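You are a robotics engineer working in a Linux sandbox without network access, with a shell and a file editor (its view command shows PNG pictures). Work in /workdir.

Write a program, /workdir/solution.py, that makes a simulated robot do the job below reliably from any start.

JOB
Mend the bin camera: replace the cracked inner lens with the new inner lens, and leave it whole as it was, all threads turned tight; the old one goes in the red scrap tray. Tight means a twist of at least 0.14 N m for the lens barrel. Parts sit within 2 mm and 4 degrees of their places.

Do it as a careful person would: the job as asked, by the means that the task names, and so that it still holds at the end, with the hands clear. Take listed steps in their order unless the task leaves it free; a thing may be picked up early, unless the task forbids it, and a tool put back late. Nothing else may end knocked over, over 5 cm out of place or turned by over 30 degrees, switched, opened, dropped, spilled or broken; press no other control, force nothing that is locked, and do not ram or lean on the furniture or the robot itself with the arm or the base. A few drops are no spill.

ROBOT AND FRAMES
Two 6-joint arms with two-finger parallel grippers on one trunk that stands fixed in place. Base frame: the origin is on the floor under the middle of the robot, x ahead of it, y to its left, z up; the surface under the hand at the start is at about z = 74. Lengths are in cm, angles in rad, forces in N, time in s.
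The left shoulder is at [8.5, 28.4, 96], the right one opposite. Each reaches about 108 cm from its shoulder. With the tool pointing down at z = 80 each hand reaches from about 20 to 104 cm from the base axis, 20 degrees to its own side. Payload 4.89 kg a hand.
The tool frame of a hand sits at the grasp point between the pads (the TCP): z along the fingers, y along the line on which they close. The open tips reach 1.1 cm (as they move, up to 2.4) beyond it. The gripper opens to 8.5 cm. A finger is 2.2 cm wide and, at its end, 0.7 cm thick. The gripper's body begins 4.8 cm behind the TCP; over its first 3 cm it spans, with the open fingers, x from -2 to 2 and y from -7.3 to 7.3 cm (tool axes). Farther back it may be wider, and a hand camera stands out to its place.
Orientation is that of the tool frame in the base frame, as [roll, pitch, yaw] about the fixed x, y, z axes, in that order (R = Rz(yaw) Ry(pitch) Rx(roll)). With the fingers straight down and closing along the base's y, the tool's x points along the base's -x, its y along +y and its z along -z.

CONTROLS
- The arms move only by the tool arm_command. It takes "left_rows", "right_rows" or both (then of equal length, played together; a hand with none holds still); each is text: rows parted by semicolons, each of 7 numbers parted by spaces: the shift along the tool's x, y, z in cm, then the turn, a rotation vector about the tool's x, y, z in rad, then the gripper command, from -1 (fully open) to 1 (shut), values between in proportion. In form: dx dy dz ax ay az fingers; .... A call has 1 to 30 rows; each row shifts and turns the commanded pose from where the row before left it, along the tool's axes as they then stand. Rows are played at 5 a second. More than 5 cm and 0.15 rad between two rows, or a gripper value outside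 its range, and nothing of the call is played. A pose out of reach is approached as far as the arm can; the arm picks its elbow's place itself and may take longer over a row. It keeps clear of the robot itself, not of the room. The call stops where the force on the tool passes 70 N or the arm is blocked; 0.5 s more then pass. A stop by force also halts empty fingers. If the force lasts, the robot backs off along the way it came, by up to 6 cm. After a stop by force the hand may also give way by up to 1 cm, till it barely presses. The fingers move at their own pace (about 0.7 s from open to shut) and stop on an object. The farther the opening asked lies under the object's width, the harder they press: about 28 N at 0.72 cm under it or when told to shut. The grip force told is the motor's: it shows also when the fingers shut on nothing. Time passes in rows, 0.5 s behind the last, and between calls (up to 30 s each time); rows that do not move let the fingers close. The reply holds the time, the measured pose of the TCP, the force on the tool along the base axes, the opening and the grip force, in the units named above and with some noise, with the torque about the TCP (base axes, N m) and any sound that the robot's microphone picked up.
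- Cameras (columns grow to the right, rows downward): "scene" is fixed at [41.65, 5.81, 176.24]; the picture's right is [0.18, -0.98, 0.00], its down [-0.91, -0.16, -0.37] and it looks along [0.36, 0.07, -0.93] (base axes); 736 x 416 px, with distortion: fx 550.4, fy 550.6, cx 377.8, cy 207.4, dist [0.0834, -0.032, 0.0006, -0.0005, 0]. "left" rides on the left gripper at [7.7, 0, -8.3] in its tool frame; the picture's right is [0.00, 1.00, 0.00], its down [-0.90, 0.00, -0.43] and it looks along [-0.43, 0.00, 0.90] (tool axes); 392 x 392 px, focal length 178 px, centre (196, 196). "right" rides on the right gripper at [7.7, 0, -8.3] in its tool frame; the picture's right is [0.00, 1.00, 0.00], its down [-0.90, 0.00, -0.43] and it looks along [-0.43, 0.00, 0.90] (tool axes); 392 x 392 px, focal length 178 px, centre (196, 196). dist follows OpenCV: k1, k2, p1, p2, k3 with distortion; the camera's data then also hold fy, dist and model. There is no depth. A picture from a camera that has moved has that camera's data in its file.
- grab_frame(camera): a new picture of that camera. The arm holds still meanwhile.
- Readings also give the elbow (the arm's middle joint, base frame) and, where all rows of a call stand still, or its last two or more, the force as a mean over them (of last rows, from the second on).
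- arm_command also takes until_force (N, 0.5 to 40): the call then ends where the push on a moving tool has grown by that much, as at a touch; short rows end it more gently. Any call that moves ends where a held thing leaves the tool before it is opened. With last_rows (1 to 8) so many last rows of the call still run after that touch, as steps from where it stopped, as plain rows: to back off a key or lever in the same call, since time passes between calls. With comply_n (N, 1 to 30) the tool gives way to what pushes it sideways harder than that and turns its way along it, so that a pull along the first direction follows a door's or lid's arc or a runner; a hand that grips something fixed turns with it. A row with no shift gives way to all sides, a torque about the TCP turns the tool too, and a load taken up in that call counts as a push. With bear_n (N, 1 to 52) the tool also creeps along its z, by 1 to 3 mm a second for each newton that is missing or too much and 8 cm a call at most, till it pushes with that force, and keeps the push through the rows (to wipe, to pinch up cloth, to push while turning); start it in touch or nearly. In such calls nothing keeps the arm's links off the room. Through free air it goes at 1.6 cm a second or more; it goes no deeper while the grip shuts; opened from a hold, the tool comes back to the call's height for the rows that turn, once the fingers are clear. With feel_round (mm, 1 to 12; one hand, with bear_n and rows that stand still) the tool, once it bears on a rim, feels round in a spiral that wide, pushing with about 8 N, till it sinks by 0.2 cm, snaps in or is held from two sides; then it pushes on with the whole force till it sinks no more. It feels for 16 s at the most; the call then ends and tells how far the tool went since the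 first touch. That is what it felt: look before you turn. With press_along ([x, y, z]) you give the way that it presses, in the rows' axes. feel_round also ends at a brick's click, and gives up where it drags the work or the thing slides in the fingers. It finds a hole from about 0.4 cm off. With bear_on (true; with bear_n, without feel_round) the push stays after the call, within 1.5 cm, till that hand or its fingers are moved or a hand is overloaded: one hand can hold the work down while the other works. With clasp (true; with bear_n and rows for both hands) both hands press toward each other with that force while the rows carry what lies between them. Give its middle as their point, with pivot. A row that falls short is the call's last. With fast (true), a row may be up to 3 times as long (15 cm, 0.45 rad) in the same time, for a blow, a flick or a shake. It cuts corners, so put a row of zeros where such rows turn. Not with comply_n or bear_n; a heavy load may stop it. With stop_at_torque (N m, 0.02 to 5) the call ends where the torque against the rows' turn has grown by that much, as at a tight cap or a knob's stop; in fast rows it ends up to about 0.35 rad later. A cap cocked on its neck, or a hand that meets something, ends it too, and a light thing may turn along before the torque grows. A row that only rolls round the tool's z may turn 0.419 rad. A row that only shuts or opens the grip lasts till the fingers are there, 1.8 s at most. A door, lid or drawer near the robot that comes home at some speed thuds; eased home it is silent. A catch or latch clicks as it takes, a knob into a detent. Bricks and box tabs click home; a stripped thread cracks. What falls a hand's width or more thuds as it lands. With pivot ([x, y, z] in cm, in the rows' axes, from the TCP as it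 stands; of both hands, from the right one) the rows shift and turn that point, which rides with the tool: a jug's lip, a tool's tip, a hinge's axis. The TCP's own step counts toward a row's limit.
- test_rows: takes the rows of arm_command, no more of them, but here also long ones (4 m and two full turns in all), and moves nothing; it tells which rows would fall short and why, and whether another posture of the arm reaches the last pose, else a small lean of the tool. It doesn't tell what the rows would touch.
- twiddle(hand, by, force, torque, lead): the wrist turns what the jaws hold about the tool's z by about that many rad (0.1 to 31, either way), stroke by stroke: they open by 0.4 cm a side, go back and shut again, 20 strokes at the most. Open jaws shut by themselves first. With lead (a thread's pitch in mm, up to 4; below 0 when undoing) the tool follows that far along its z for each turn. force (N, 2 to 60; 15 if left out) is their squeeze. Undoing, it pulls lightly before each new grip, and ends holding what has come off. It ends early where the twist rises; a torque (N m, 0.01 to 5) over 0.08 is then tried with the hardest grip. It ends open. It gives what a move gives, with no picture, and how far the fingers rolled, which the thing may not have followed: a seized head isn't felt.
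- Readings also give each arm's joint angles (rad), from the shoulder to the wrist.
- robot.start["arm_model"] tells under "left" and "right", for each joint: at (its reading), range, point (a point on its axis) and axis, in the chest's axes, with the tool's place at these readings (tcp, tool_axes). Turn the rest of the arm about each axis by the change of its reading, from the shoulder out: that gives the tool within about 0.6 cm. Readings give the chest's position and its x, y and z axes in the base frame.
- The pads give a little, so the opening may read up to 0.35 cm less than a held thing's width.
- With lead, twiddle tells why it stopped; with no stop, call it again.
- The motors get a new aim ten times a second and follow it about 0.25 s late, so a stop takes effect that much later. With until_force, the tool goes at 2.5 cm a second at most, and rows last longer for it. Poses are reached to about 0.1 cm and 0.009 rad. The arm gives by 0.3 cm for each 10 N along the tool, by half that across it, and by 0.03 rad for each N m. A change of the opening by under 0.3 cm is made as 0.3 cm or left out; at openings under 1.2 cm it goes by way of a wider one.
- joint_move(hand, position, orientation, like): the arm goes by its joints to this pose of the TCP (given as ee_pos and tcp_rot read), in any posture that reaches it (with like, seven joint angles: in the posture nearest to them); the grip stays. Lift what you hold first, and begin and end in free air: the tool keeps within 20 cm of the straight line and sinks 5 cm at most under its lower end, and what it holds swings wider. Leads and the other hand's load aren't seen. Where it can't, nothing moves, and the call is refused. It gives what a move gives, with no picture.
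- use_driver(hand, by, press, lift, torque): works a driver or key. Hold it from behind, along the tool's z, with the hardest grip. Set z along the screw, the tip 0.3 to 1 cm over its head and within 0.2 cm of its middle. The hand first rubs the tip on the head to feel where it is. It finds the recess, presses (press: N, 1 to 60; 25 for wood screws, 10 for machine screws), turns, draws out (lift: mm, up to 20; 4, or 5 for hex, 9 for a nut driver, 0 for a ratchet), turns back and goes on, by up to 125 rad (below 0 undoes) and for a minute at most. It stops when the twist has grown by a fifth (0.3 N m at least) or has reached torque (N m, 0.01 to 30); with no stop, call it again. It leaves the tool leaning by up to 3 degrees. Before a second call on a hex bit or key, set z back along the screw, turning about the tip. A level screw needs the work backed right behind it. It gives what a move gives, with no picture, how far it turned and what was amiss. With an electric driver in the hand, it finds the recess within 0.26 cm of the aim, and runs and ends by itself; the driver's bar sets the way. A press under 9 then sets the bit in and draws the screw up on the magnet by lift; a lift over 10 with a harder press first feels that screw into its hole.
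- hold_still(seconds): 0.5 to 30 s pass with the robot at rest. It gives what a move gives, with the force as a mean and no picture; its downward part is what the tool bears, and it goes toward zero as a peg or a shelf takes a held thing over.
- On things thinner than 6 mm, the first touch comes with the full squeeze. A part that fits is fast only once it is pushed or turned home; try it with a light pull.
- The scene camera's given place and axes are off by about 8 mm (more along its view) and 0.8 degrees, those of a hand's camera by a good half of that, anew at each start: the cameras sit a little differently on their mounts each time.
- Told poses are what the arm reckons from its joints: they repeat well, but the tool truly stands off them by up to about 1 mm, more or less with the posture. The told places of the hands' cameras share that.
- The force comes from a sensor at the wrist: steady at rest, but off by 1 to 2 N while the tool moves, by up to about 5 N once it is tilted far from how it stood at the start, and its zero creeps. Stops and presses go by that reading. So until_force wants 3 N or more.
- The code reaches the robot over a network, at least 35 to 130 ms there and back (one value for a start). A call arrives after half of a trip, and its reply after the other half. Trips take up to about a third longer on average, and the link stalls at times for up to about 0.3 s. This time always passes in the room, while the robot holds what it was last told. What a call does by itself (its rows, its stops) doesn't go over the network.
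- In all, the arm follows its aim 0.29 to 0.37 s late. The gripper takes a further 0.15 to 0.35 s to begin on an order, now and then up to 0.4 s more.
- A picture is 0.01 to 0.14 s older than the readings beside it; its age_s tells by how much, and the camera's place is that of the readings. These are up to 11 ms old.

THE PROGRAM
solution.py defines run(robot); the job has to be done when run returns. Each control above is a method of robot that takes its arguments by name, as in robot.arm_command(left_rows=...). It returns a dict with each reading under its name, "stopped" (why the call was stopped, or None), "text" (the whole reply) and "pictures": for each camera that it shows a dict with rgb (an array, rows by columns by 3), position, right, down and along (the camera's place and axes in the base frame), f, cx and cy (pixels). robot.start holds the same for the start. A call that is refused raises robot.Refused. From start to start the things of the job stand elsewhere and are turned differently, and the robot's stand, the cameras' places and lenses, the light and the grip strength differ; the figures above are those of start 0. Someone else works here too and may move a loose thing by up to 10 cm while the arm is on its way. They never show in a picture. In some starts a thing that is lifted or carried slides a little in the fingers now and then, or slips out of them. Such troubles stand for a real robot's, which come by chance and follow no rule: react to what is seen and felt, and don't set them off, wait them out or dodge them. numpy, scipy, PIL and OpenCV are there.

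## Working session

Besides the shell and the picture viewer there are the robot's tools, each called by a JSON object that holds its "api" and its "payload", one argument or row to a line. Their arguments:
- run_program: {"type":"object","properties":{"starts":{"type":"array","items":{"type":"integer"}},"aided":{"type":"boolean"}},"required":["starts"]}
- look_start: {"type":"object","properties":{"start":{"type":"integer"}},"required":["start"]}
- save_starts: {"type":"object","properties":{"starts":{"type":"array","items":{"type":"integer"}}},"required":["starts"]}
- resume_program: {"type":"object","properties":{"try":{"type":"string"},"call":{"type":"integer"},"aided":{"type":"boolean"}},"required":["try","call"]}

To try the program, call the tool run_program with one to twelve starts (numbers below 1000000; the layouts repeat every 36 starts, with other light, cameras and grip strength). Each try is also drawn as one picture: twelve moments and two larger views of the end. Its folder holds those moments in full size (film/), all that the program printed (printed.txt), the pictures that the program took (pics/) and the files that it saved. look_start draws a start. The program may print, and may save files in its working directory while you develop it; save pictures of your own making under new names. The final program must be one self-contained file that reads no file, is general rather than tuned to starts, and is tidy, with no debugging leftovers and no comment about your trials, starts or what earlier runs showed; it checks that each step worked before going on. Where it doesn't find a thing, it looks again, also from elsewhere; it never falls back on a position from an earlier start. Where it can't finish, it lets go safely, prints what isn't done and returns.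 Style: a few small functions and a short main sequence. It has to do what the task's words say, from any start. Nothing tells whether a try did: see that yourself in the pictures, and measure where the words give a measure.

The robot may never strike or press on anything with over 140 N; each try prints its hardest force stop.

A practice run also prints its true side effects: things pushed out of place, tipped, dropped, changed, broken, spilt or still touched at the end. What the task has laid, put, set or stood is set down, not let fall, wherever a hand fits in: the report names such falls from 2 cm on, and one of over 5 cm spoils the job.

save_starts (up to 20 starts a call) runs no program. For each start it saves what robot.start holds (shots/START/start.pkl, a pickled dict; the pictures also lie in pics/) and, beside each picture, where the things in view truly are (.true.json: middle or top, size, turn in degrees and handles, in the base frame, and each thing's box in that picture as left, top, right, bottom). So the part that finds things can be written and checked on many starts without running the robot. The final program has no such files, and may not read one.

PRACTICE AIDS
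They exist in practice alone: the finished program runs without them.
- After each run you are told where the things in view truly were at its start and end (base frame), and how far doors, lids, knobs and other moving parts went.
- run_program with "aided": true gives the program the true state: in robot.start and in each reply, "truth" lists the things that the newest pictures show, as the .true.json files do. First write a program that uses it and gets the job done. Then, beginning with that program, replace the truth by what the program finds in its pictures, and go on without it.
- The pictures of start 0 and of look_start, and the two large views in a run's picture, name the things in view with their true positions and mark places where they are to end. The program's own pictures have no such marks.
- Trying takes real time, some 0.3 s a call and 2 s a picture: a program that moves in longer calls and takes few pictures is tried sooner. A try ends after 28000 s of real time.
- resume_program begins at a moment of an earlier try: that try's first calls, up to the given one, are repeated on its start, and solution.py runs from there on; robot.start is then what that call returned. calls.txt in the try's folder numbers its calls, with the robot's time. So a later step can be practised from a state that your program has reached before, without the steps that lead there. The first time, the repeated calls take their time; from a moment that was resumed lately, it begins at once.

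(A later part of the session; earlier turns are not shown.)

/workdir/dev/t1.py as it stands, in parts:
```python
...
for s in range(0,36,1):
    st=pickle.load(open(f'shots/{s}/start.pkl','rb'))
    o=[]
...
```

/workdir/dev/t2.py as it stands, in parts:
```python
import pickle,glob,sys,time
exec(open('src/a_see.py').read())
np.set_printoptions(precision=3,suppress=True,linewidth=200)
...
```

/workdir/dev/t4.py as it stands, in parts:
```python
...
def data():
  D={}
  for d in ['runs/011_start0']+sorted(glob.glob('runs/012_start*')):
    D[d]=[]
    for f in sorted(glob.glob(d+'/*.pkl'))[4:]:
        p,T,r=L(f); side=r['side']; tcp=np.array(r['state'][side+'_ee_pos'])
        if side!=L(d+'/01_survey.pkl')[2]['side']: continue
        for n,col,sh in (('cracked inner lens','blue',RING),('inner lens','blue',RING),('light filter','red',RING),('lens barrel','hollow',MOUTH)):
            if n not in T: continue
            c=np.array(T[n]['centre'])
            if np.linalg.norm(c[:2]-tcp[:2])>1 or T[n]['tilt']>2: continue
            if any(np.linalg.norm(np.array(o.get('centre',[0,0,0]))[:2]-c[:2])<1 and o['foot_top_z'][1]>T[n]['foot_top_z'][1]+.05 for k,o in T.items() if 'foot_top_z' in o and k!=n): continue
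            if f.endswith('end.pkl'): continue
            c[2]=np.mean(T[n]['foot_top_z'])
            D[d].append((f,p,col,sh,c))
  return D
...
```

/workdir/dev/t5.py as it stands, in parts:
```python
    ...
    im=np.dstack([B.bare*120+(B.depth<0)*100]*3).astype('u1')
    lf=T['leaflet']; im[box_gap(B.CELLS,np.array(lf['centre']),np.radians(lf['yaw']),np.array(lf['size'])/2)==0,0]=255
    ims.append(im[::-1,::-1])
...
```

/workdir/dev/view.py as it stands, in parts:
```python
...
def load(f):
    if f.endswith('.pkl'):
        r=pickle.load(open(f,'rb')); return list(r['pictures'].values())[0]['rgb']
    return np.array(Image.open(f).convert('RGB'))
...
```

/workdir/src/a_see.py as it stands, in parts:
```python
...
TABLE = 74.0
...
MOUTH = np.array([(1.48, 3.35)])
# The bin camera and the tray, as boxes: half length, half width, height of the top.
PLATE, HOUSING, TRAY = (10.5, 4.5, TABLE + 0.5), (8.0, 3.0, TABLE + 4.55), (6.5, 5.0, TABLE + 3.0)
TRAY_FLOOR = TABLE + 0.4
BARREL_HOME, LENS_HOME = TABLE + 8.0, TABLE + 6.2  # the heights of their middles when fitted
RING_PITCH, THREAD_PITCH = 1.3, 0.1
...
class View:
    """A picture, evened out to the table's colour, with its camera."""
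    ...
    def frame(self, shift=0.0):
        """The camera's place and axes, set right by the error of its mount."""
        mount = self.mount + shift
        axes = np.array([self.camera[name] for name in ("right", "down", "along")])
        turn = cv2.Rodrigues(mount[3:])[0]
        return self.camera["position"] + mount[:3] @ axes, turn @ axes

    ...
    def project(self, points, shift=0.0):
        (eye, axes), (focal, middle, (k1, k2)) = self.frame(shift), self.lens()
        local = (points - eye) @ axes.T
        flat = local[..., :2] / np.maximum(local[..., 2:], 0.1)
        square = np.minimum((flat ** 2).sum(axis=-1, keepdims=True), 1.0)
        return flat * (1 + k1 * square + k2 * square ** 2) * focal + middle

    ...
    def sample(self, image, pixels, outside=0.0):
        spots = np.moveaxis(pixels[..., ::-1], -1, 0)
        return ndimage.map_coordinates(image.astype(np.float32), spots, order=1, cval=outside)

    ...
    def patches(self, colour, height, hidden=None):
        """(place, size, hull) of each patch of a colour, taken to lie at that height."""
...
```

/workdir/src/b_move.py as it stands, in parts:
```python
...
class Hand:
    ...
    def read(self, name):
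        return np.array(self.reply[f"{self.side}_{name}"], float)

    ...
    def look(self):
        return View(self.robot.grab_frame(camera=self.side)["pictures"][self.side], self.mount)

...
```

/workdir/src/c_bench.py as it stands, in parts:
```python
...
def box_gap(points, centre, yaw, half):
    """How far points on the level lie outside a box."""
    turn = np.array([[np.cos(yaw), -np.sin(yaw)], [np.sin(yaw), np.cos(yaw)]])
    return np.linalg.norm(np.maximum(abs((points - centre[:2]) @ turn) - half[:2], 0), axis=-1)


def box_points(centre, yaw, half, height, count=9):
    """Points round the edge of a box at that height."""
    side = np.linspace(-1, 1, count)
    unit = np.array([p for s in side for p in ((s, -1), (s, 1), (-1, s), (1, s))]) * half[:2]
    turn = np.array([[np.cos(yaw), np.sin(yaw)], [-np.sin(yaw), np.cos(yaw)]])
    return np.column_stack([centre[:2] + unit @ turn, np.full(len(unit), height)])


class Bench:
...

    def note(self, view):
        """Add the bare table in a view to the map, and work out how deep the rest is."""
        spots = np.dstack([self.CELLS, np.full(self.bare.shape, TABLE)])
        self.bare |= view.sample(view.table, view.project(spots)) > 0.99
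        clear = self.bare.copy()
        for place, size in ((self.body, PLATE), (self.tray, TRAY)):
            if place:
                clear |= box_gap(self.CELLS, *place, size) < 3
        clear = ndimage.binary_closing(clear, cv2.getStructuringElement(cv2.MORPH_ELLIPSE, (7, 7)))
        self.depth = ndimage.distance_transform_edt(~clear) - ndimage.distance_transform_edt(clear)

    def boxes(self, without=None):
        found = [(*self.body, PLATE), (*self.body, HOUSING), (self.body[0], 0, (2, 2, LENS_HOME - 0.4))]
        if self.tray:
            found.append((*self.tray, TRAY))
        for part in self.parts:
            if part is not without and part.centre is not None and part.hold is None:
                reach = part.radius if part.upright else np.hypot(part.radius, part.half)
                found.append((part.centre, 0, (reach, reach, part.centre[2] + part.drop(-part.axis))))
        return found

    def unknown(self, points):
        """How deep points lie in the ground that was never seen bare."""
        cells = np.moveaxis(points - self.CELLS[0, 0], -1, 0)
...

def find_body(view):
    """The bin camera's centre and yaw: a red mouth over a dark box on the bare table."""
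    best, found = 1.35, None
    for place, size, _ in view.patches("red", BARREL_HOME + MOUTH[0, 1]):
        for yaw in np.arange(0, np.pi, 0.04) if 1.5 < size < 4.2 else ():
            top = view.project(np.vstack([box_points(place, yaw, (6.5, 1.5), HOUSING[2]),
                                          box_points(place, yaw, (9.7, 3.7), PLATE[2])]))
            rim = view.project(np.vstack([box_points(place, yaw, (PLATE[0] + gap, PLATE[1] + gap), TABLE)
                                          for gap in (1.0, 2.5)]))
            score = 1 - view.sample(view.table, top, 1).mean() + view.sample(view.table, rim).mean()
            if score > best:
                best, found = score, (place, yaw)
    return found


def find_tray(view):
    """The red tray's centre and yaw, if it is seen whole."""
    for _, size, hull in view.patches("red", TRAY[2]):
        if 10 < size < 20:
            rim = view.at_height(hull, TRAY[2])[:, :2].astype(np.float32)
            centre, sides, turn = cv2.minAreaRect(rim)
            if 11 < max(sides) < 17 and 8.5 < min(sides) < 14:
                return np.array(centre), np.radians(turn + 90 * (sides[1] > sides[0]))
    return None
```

View /workdir/pics/v.png

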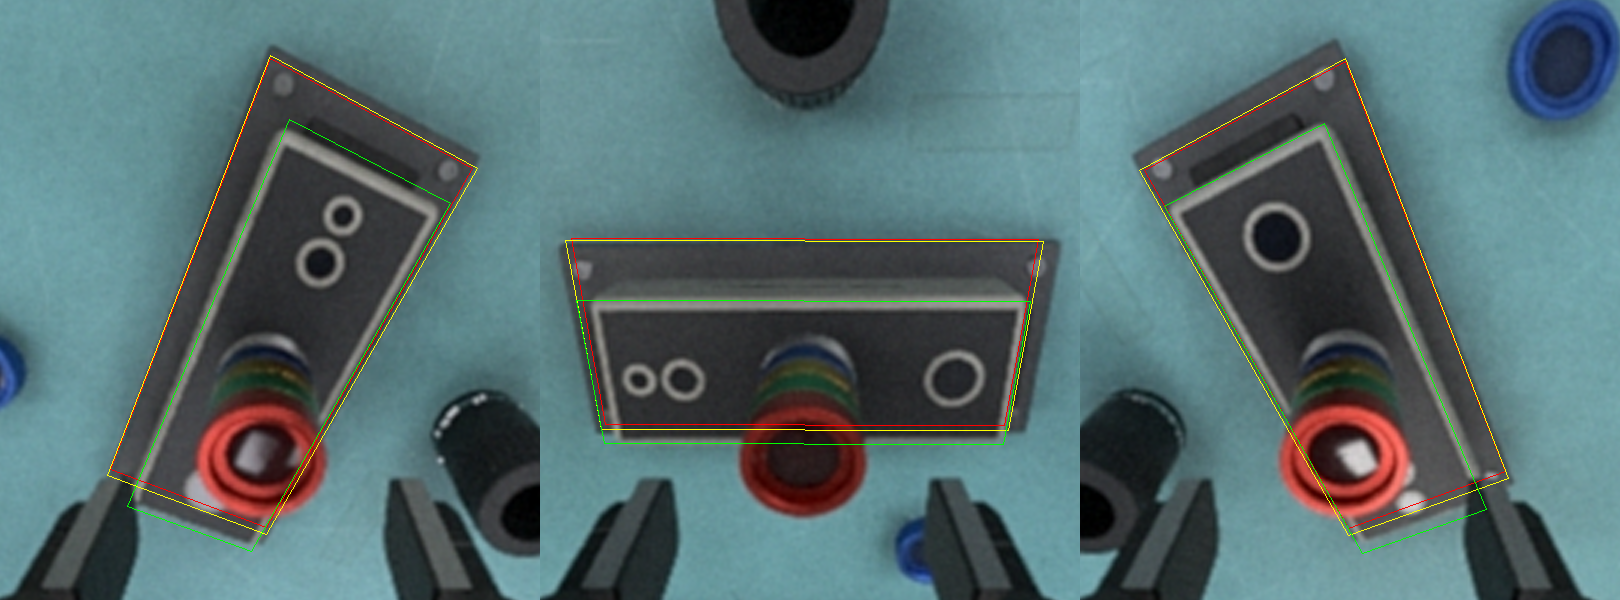

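```bash
cd /workdir; sed -i "s/    lf=T\['leaflet'\]; im/    lf=T.get('leaflet',dict(centre=[0,0],yaw=0,size=[0,0])); im/" dev/t5.py; python3 dev/t5.py | sed 's/  */ /g'
```

```text
0 s B[ 0.11 -0.13] 89 T[-0.22 0.16] 90 L[ 0.25 -0. ] l B[-0.36 0.47] 89 T- L[-0.09 -0.18] r B- T[-1.59 0.51] 90 L[-0.24 0.98]
1 s B[-0.34 0.29] 87 T[-0.46 0.21] 90 L[-0.09 0.57] l B[0.01 0.42] 89 T[-0.47 2.6 ] 90 L[-0.09 0.56] r B[-0.52 -0.39] 89 T[-1.03 0.23] 90 L[-0.37 -0.35]
2 s B[1.42 0.34] 87 T[0.99 0.18] 90 L[1.86 0.6 ] l B[ 0.02 -0.14] 92 T- L[ 0.19 -0.54] r B- T[-0.16 -0.16] 90 L[ 0.88 -0.01]
3 s B[0.09 1.39] 96 T[0.3 0.6] 91 L[-0.37 1.34] l B[22.49 12.77] 83 T[-0.62 2.45] 90 L[0.18 0.01] r B[-0.21 -0.89] 89 T[-0.95 -0.35] 90 L[-0.09 -0.65]
4 s B[-0.37 1.1 ] 89 T[-0.87 0.78] 89 L[-0.39 1.51] l B[-0.33 -0.38] 89 T- L[-0.27 -0.14] r B- T[-0.97 0.24] 90 L[31.06 25.58][0.03 0.17]
5 s B[3.81 0.97] 89 T[6.64 0.14] 54 L[3.77 1.04] l B[0.98 0.2 ] 92 T[0.28 0.89] 90 L[1.02 0.41] r B[-0.2 -0.07] 89 T[-0.93 0.65] 90 L[0.05 0.41]
6 s B[1.23 0.9 ] 89 T[0.71 0.44] 89 L[1.43 0.94] l B[ 0.53 -0.36] 92 T[-0.47 0.7 ] 89 L[ 1.03 -0.21] r B- T[-1.19 0.38] 90 L[-0.75 0.06]
7 s B[-2.02 1.91] 89 T[-2.81 5.38] 91 L[-2.35 1.87] l B[ 0.29 -0.72] 94 T- L[ 1.2 -1.01] r B[-0.08 0.93] 87 T[-0.82 0.43] 90 L[-0.33 0.86]
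8 s B[-0.39 -0.49] 89 T- L[-0.14 -0.26] l B[12.83 17.87] 96 T- L[-0.84 0.03] r B- T[-0.73 0.15] 90 L[ 0.22 -0.36]
9 s B[1.06 0.45] 92 T[0.99 0.53] 90 L[1.06 0.36] l B[-0.56 0.5 ] 92 T- L[-0.25 0.28] r B[ 0.28 -0.21] 89 T[-0.63 -0.16] 90 L
10 s B[-0.37 -0.28] 92 T[-0.63 0.04] 90 L[-0.47 -0.26] l B[ 0.87 -0.86] 92 T- L[ 0.4 -0.19] r B[-0.72 -0.28] 89 T[-1.44 0.26] 90 L[-0.59 -0. ]
11 s B[ 1.19 -1.35] 89 T[ 1.05 -1.02] 90 L[ 1.27 -1.66] l B[ 1.46 -1.39] 94 T[ 0.09 -1.2 ] 90 L[ 0.67 -1.14] r B- T[-0.42 -0.16] 90 L[-0.03 -0.01]
12 s B[-0.18 -0.84] 89 T[-0.6 -0.49] 90 L[-0.11 -0.91] l B[0.25 0.05] 87 T- L[ 0.17 -0.14] r B[-0.34 -1.41] 89 T[-0.89 -0.42] 90 L[-0.02 -1.98]
13 s B[-1.16 -0.14] 89 T[-1.69 0.54] 90 L[-1.23 0.11] l B[-0.16 0.47] 92 T- L[-0.69 0.36] r B[0.04 0.17] 92 T[-0.55 0.61] 90 L[-0.24 0.46]
14 s B[-1.04 0.2 ] 89 T[-1.6 0.68] 90 L[-1. 0.33] l B[28.66 6.4 ] 80 T- L[ 1.19 -0.52] r B- T[-0.56 -0.36] 90 L[0.55 0.3 ]
15 s B[-0.05 0.01] 92 T[0.07 0.35] 91 L[-0.36 0.32] l B[ 0.41 -0.23] 92 T[0.02 2.29] 90 L[0.31 0.03] r B[-0.35 -0.3 ] 89 T[-0.84 0.18] 90 L[ 0.03 -0. ]
16 s B[0.64 0.5 ] 92 T[0.87 0.96] 92 L[-0.01 0.89] l B[-0.88 -0.19] 89 T[-1.77 1.29] 90 L[-0.71 -0.37] r B- T[-2.26 0.71] 90 L[-1.04 0.1 ]
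17 s B[-0.8 0.48] 89 T[-0.73 0.73] 90 L[-1.03 0.33] l B[0.26 0.36] 87 T[-0.72 1.07] 90 L[ 0.05 -0.03] r B[0.16 0.39] 94 T[-0.74 0.26] 90 L[0.18 0.48]
18 s B[-1.27 0.13] 89 T[-1.8 0.77] 90 L[-1.26 0.2 ] l B[23.02 -0.36] 108 T[-1.03 2.87] 90 L[0.25 0.17] r B- T[0.24 1.05] 90 L
19 s B[ 0.49 -0.48] 92 T- L[ 0.81 -0.79] l B[-0.17 0.2 ] 92 T- L[ 0.01 -0.35] r B- T[-1.14 0.53] 90 L[19.24 42.26]
20 s B[ 0.91 -0.95] 89 T[ 0.24 -1.36] 90 L[-0. -0.15] l B[-0.42 1.44] 89 T[-1.83 2.5 ] 91 L[-0.47 0.42] r B[-0.03 0.28] 87 T[-0.71 -0.48] 90 L[-0.25 0.24]
21 s B[-1.09 -0.04] 89 T[-1.65 0.85] 90 L[-0.79 0.12] l B[-0.21 0.01] 89 T- L[-0.14 -0.3 ] r B[0.44 0.38] 89 T[-0.61 0.43] 90 L[0.38 0.68]
22 s B[0.57 1.12] 89 T[0.14 0.96] 90 L[0.42 1.19] l B[-0.25 0.85] 92 T[-1.44 1.13] 90 L[-0.83 0.4 ] r B- T[-0.81 -0.66] 91 L[ 0.18 -0.67]
23 s B[ 1.58 -0.33] 89 T[ 1.32 -0.53] 89 L[ 1.94 -0.28] l B[-0.36 -1.28] 94 T- L[ 0.19 -0.11] r B[-0.08 -0.61] 92 T[-0.11 -0.62] 92 L[-0.24 -0.83]
24 s B[-1.25 -0.37] 89 T[-1.71 -0.07] 90 L[-1.26 -0.43] l B[0.06 0.44] 89 T- L[ 0.23 -0.1 ] r B[-0.41 -0.24] 89 T[-1.45 0.62] 90 L[-0.2 -0.14]
25 s B[ 1.52 -0.66] 89 T[ 0.88 -0.24] 89 L[ 2.07 -0.45] l B[16.73 23.67] 99 T- L[ 0.14 -0.05] r B- T[-0.69 0.31] 90 L[0.29 0.72]
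26 s B[-0.95 -1.1 ] 89 T[-1.21 -0.75] 90 L[-1.24 -1.18] l B[ 0.73 -0.06] 99 T[0.19 3.99] 155 L[ 0.47 -0.59] r B[0.01 0.12] 87 T[-1.01 0.27] 90 L[-0.05 0.31]
27 s B[ 0.3 -1.18] 92 T[ 0.03 -0.44] 91 L[ 0.2 -1.44] l B[0.25 0.2 ] 92 T- L[ 0.21 -0.62] r B[ 0.21 -0.47] 89 T[-0.45 -0.14] 90 L[ 0.39 -0.23]
28 s B[-0.7 -0.87] 89 T[-1.13 -0.7 ] 90 L[-0.53 -0.75] l B[-0.84 -0.21] 60 T- L[-0.27 0.46] r B- T[ 0.51 -0.31] 90 L[1.37 0.35]
29 s B[-0.72 0.98] 89 T[-1.29 -0.09] 89 L[ -5.8 161.02] l B[-0.98 0.97] 92 T- L[-0.9 0.72] r B[0.27 0.28] 89 T[-0.48 0.01] 90 L[0.26 0.4 ]
30 s B[-0.25 0.53] 89 T[-0.91 1. ] 90 L[-0.11 0.57] l B- T[-0.77 2.19] 92 L[-0.4 0.02] r B[ 0.65 -0.03] 92 T[-0.42 -0.26] 90 L[0.72 0.22]
31 s B[-0.08 -1.13] 92 T[ 0.06 -1.29] 91 L[-0.22 -1.22] l B[-0.98 0.13] 96 T[-1.18 1.61] 90 L[-0.64 -0.16] r B- T[-0.76 0.92] 90 L[-0.17 1.5 ]
32 s B[ 2. -0.87] 89 T[ 2.23 -1.25] 91 L[ 1.25 -0.83] l B[11.42 11.85] 89 T- L[-1.01 -0.43] r B[ 0.45 -0.25] 89 T[-0.27 0.12] 90 L[ 0.76 -0.51]
33 s B[-1.46 1.8 ] 92 T[-1.54 2.64] 90 L[-1.66 1.93] l B[ 0.52 -0.11] 89 T- L[0.61 0.54] r B[-1.31 0.22] 80 T[-1.46 -0.52] 90 L
34 s B[-0.41 -0.4 ] 89 T[-0.76 0.08] 90 L[-0.36 -0.32] l B[21.38 18.87] 80 T[-1.49 2.41] 90 L[-0.71 0.16] r B- T[-0.12 1.62] 180 L
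35 s B[-0.51 -0.49] 89 T[-0.97 0.05] 90 L[-0.11 -0.28] l B[ 0.96 -0.36] 89 T- L[0.79 0.08] r B- T[0.18 0.22] 90 L
```

View /workdir/pics/v.png

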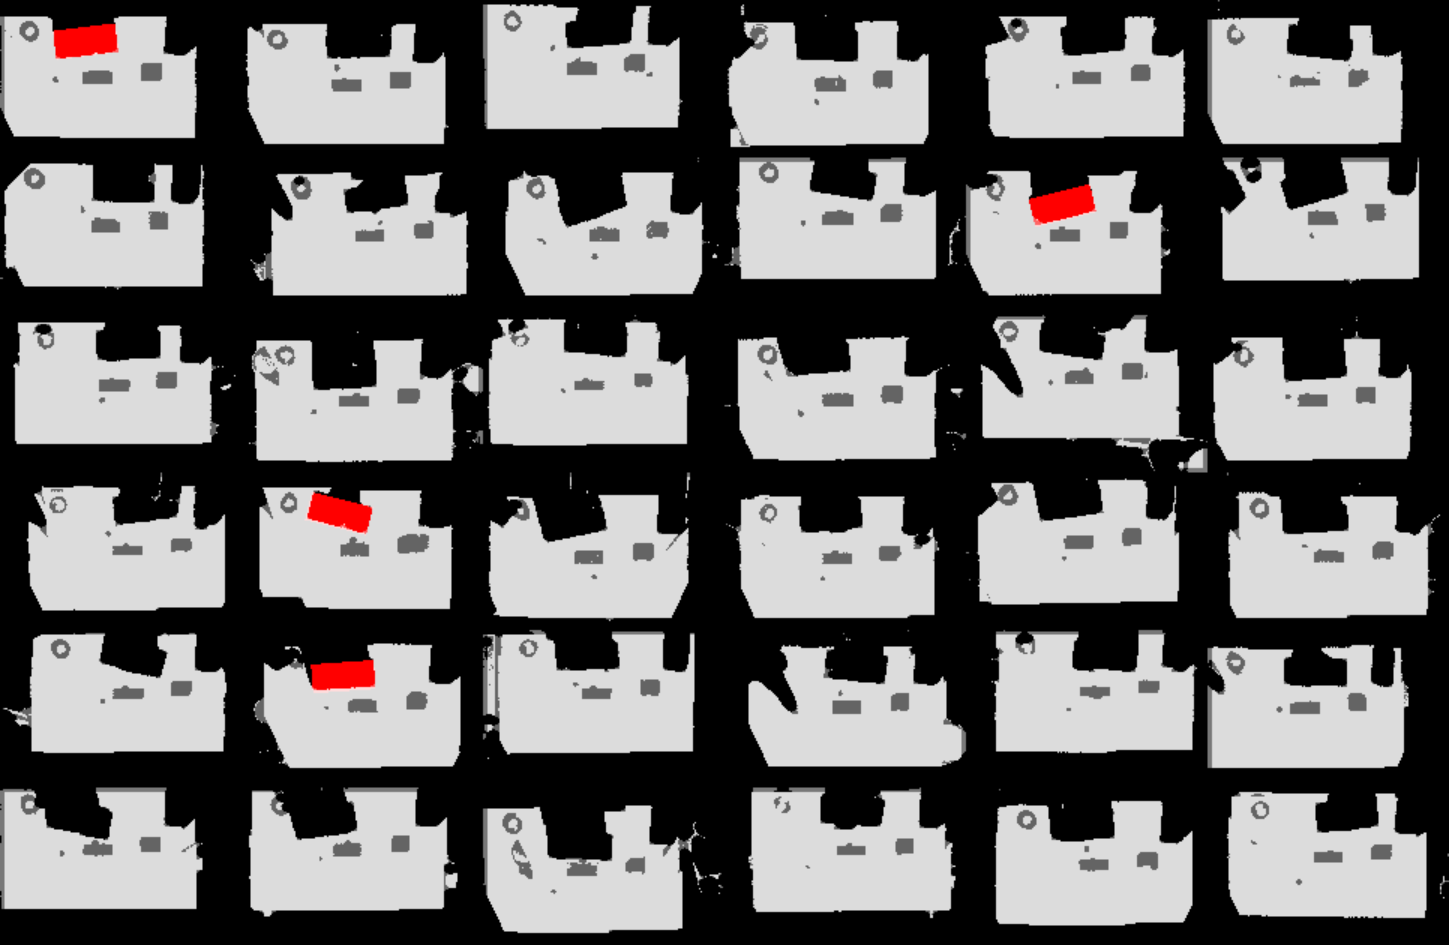

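```bash
cd /workdir; python3 - <<'EOF'
s=open('src/c_bench.py').read()
a=s.index('    def note('); b=s.index('    def boxes(')
s=s[:a]+'''    def note(self, view):
        """Add the bare table in a view to the map, and work out how deep the rest is."""
        spots = np.dstack([self.CELLS, np.full(self.bare.shape, TABLE)])
        seen = view.sample(view.table, view.project(spots)) > 0.99
        doubt = 1 + 2 * int((view.frame()[0][2] - TABLE > 45) * 3)
        self.bare |= ndimage.minimum_filter(seen, doubt)
        clear = self.bare.copy()
        for centre, yaw, size in self.boxes():
            clear |= box_gap(self.CELLS, centre, yaw, size) < (3 if size[0] > 5 else 0.7)
        labels = ndimage.label(~clear)[0]
        clear |= np.bincount(labels.ravel())[labels] < 28
        self.depth = ndimage.distance_transform_edt(~clear) - ndimage.distance_transform_edt(clear)

'''+s[b:]
s=s.replace('''        found = [(*self.body, PLATE), (*self.body, HOUSING), (self.body[0], 0, (2, 2, LENS_HOME - 0.4))]
        if self.tray:
            found.append((*self.tray, TRAY))
''','''        found = [(*self.body, size) for size in (PLATE, HOUSING, SOCKET) if self.body]
        if self.tray:
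            found.append((*self.tray, TRAY))
''')
a=s.index('def find_body'); b=s.index('def find_tray')
s=s[:a]+'''def find_body(views):
    """The bin camera's centre and yaw: a red mouth over a dark box on the bare table."""
    best, found = 1.2, None
    for view in views:
        dark = ~view.table & (view.bright < 0.8)
        for place, size, hull in view.patches("red", BARREL_HOME + MOUTH[0, 1]):
            for yaw in np.arange(0, np.pi, 0.04) if 1.5 < size < 4.2 else ():
                top = [box_points(place, yaw, (6.5, 1.5), HOUSING[2]), box_points(place, yaw, (9.7, 3.7), PLATE[2])]
                rim = [box_points(place, yaw, np.add(PLATE, gap), TABLE) for gap in (1.0, 2.5)]
                score = (view.sample(dark, view.project(np.vstack(top))).mean()
                         + view.sample(view.table, view.project(np.vstack(rim))).mean())
                if score > best:
                    best, found = score, (place, yaw)
    return found


'''+s[b:]
open('src/c_bench.py','w').write(s)
s=open('src/a_see.py').read()
s=s.replace('''PLATE, HOUSING, TRAY = (10.5, 4.5, TABLE + 0.5), (8.0, 3.0, TABLE + 4.55), (6.5, 5.0, TABLE + 3.0)
TRAY_FLOOR = TABLE + 0.4
''','''PLATE, HOUSING, SOCKET = (10.5, 4.5, TABLE + 0.5), (8.0, 3.0, TABLE + 4.55), (1.9, 1.9, TABLE + 5.8)
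TRAY, TRAY_FLOOR = (6.5, 5.0, TABLE + 3.0), TABLE + 0.4
''')
open('src/a_see.py','w').write(s)
EOF
cat > dev/t5.py <<'EOF'
import pickle,json,sys,time
for f in ('a_see','b_move','c_bench'): exec(open(f'src/{f}.py').read().replace("    return found\n\n\ndef find_tray","    return found and (*found,best)\n\n\ndef find_tray"))
np.set_printoptions(precision=1,suppress=True,linewidth=200)
for s in range(36):
    st=pickle.load(open(f'shots/{s}/start.pkl','rb')); T={}
    for c in ('scene','left','right'): T.update({x['name']:x for x in json.load(open(f'shots/{s}/pics/000_{c}.true.json'))['things']})
    o=[]
    for c in ('scene','left','right'):
        v=View(st['pictures'][c]); b=find_body([v])
        o.append(c[0]+(' %s %.0f %.2f'%(b[0][:2]-T['lens barrel']['centre'][:2],np.degrees(b[1]),b[2]) if b else ' -'))
    print(s,' '.join(o), st['pictures']['scene']['position'][2],st['pictures']['left']['position'][2],st['pictures']['right']['position'][2])
EOF
python3 dev/t5.py | sed 's/  */ /g'
```

```text
0 s [ 0.1 -0.1] 89 1.97 l [-0.4 0.5] 89 1.92 r - 176.24 115.54 121.94
1 s [-0.3 0.3] 89 2.00 l [0. 0.4] 89 1.85 r [-0.5 -0.4] 89 1.82 172.11 121.91 120.13
2 s [1.4 0.3] 87 1.97 l [ 0. -0.1] 89 1.74 r - 175.24 121.49 116.75
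3 s [0.1 1.4] 94 1.32 l - r [-0.2 -0.9] 89 1.85 174.04 115.58 118.32
4 s [-0.4 1.1] 89 2.00 l [-0.3 -0.4] 92 1.90 r - 175.3 118.38 118.39
5 s [3.8 1. ] 89 1.85 l [1. 0.2] 92 1.78 r [-0.2 -0.1] 89 1.76 220.6 120.43 122.03
6 s [1.2 0.9] 89 1.99 l [ 0.5 -0.4] 92 1.54 r - 169.11 116.06 116.74
7 s [-2. 1.9] 89 1.79 l [ 0.3 -0.7] 92 1.92 r [-0.1 0.9] 87 1.81 134.69 122.07 118.01
8 s [-0.4 -0.5] 89 1.87 l - r - 169.15 111.45 117.05
9 s [1.1 0.5] 89 1.98 l [-0.6 0.5] 92 1.80 r [ 0.3 -0.2] 89 1.69 177.26 122.0 111.93
10 s [-0.4 -0.3] 92 1.97 l [ 0.9 -0.9] 94 1.92 r [-0.7 -0.3] 89 1.60 172.27 116.21 115.9
11 s [ 1.2 -1.3] 89 1.96 l [ 1.5 -1.4] 94 1.47 r - 176.94 119.2 115.41
12 s [-0.2 -0.8] 89 1.99 l [0.2 0.1] 87 1.76 r [-0.3 -1.4] 89 1.67 177.55 114.52 115.08
13 s [-1.2 -0.1] 89 1.96 l [-0.2 0.5] 92 1.90 r [0. 0.2] 89 1.87 177.48 120.13 121.67
14 s [-1. 0.2] 89 1.99 l - r - 174.6 117.86 112.3
15 s [-0.1 0. ] 92 1.99 l [ 0.4 -0.2] 92 1.93 r [-0.3 -0.3] 89 1.88 178.31 120.25 122.13
16 s [0.6 0.5] 92 1.95 l [-0.9 -0.2] 89 1.36 r - 157.51 119.12 113.62
17 s [-0.8 0.5] 92 1.99 l [0.3 0.4] 87 1.64 r [0.2 0.4] 89 1.76 170.31 119.23 113.05
18 s [-1.3 0.1] 89 2.00 l - r - 171.79 116.64 120.66
19 s [ 0.5 -0.5] 92 1.78 l [-0.2 0.2] 94 1.74 r - 141.93 113.13 118.24
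20 s [ 0.9 -0.9] 89 1.49 l [-0.4 1.4] 89 1.69 r [-0. 0.3] 87 1.76 172.71 120.85 111.25
21 s [-1.1 -0. ] 89 1.96 l [-0.2 0. ] 92 1.79 r [0.4 0.4] 89 1.85 175.91 111.61 121.68
22 s [0.6 1.1] 89 1.97 l [-0.3 0.9] 92 1.66 r - 173.37 120.91 113.5
23 s [ 1.6 -0.3] 89 2.00 l [-0.4 -1.3] 94 1.67 r [-0.1 -0.6] 92 1.83 174.47 115.73 118.15
24 s [-1.2 -0.4] 89 1.99 l [0.1 0.4] 89 1.63 r [-0.4 -0.2] 89 1.69 173.77 111.24 113.01
25 s [ 1.5 -0.7] 89 1.99 l - r - 175.61 111.69 115.46
26 s [-0.9 -1.1] 89 1.91 l [ 0.7 -0.1] 99 1.42 r [0. 0.1] 87 1.74 203.68 114.87 117.91
27 s [ 0.3 -1.2] 92 1.97 l [0.3 0.2] 92 1.60 r [ 0.2 -0.5] 89 1.83 150.82 112.48 118.8
28 s [-0.7 -0.9] 89 2.00 l [-0.8 -0.2] 96 1.57 r - 178.51 118.09 118.18
29 s [-0.7 1. ] 89 1.73 l [-1. 1.] 92 1.90 r [0.3 0.3] 89 1.85 181.51 119.26 115.05
30 s [-0.3 0.5] 89 1.97 l - r [ 0.6 -0. ] 92 1.80 178.41 121.68 121.09
31 s [-0.1 -1.1] 92 1.99 l [-1. 0.1] 96 1.39 r - 178.38 121.22 118.21
32 s [ 2. -0.9] 89 1.90 l - r [ 0.4 -0.2] 89 1.76 174.04 113.68 118.41
33 s [-1.5 1.8] 92 1.99 l [ 0.5 -0.1] 89 1.74 r [-1.3 0.2] 87 1.61 178.39 118.87 118.51
34 s [-0.4 -0.4] 89 2.00 l - r - 175.82 120.24 114.86
35 s [-0.5 -0.5] 89 1.98 l [ 1. -0.4] 87 1.79 r - 177.66 113.13 111.39
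```

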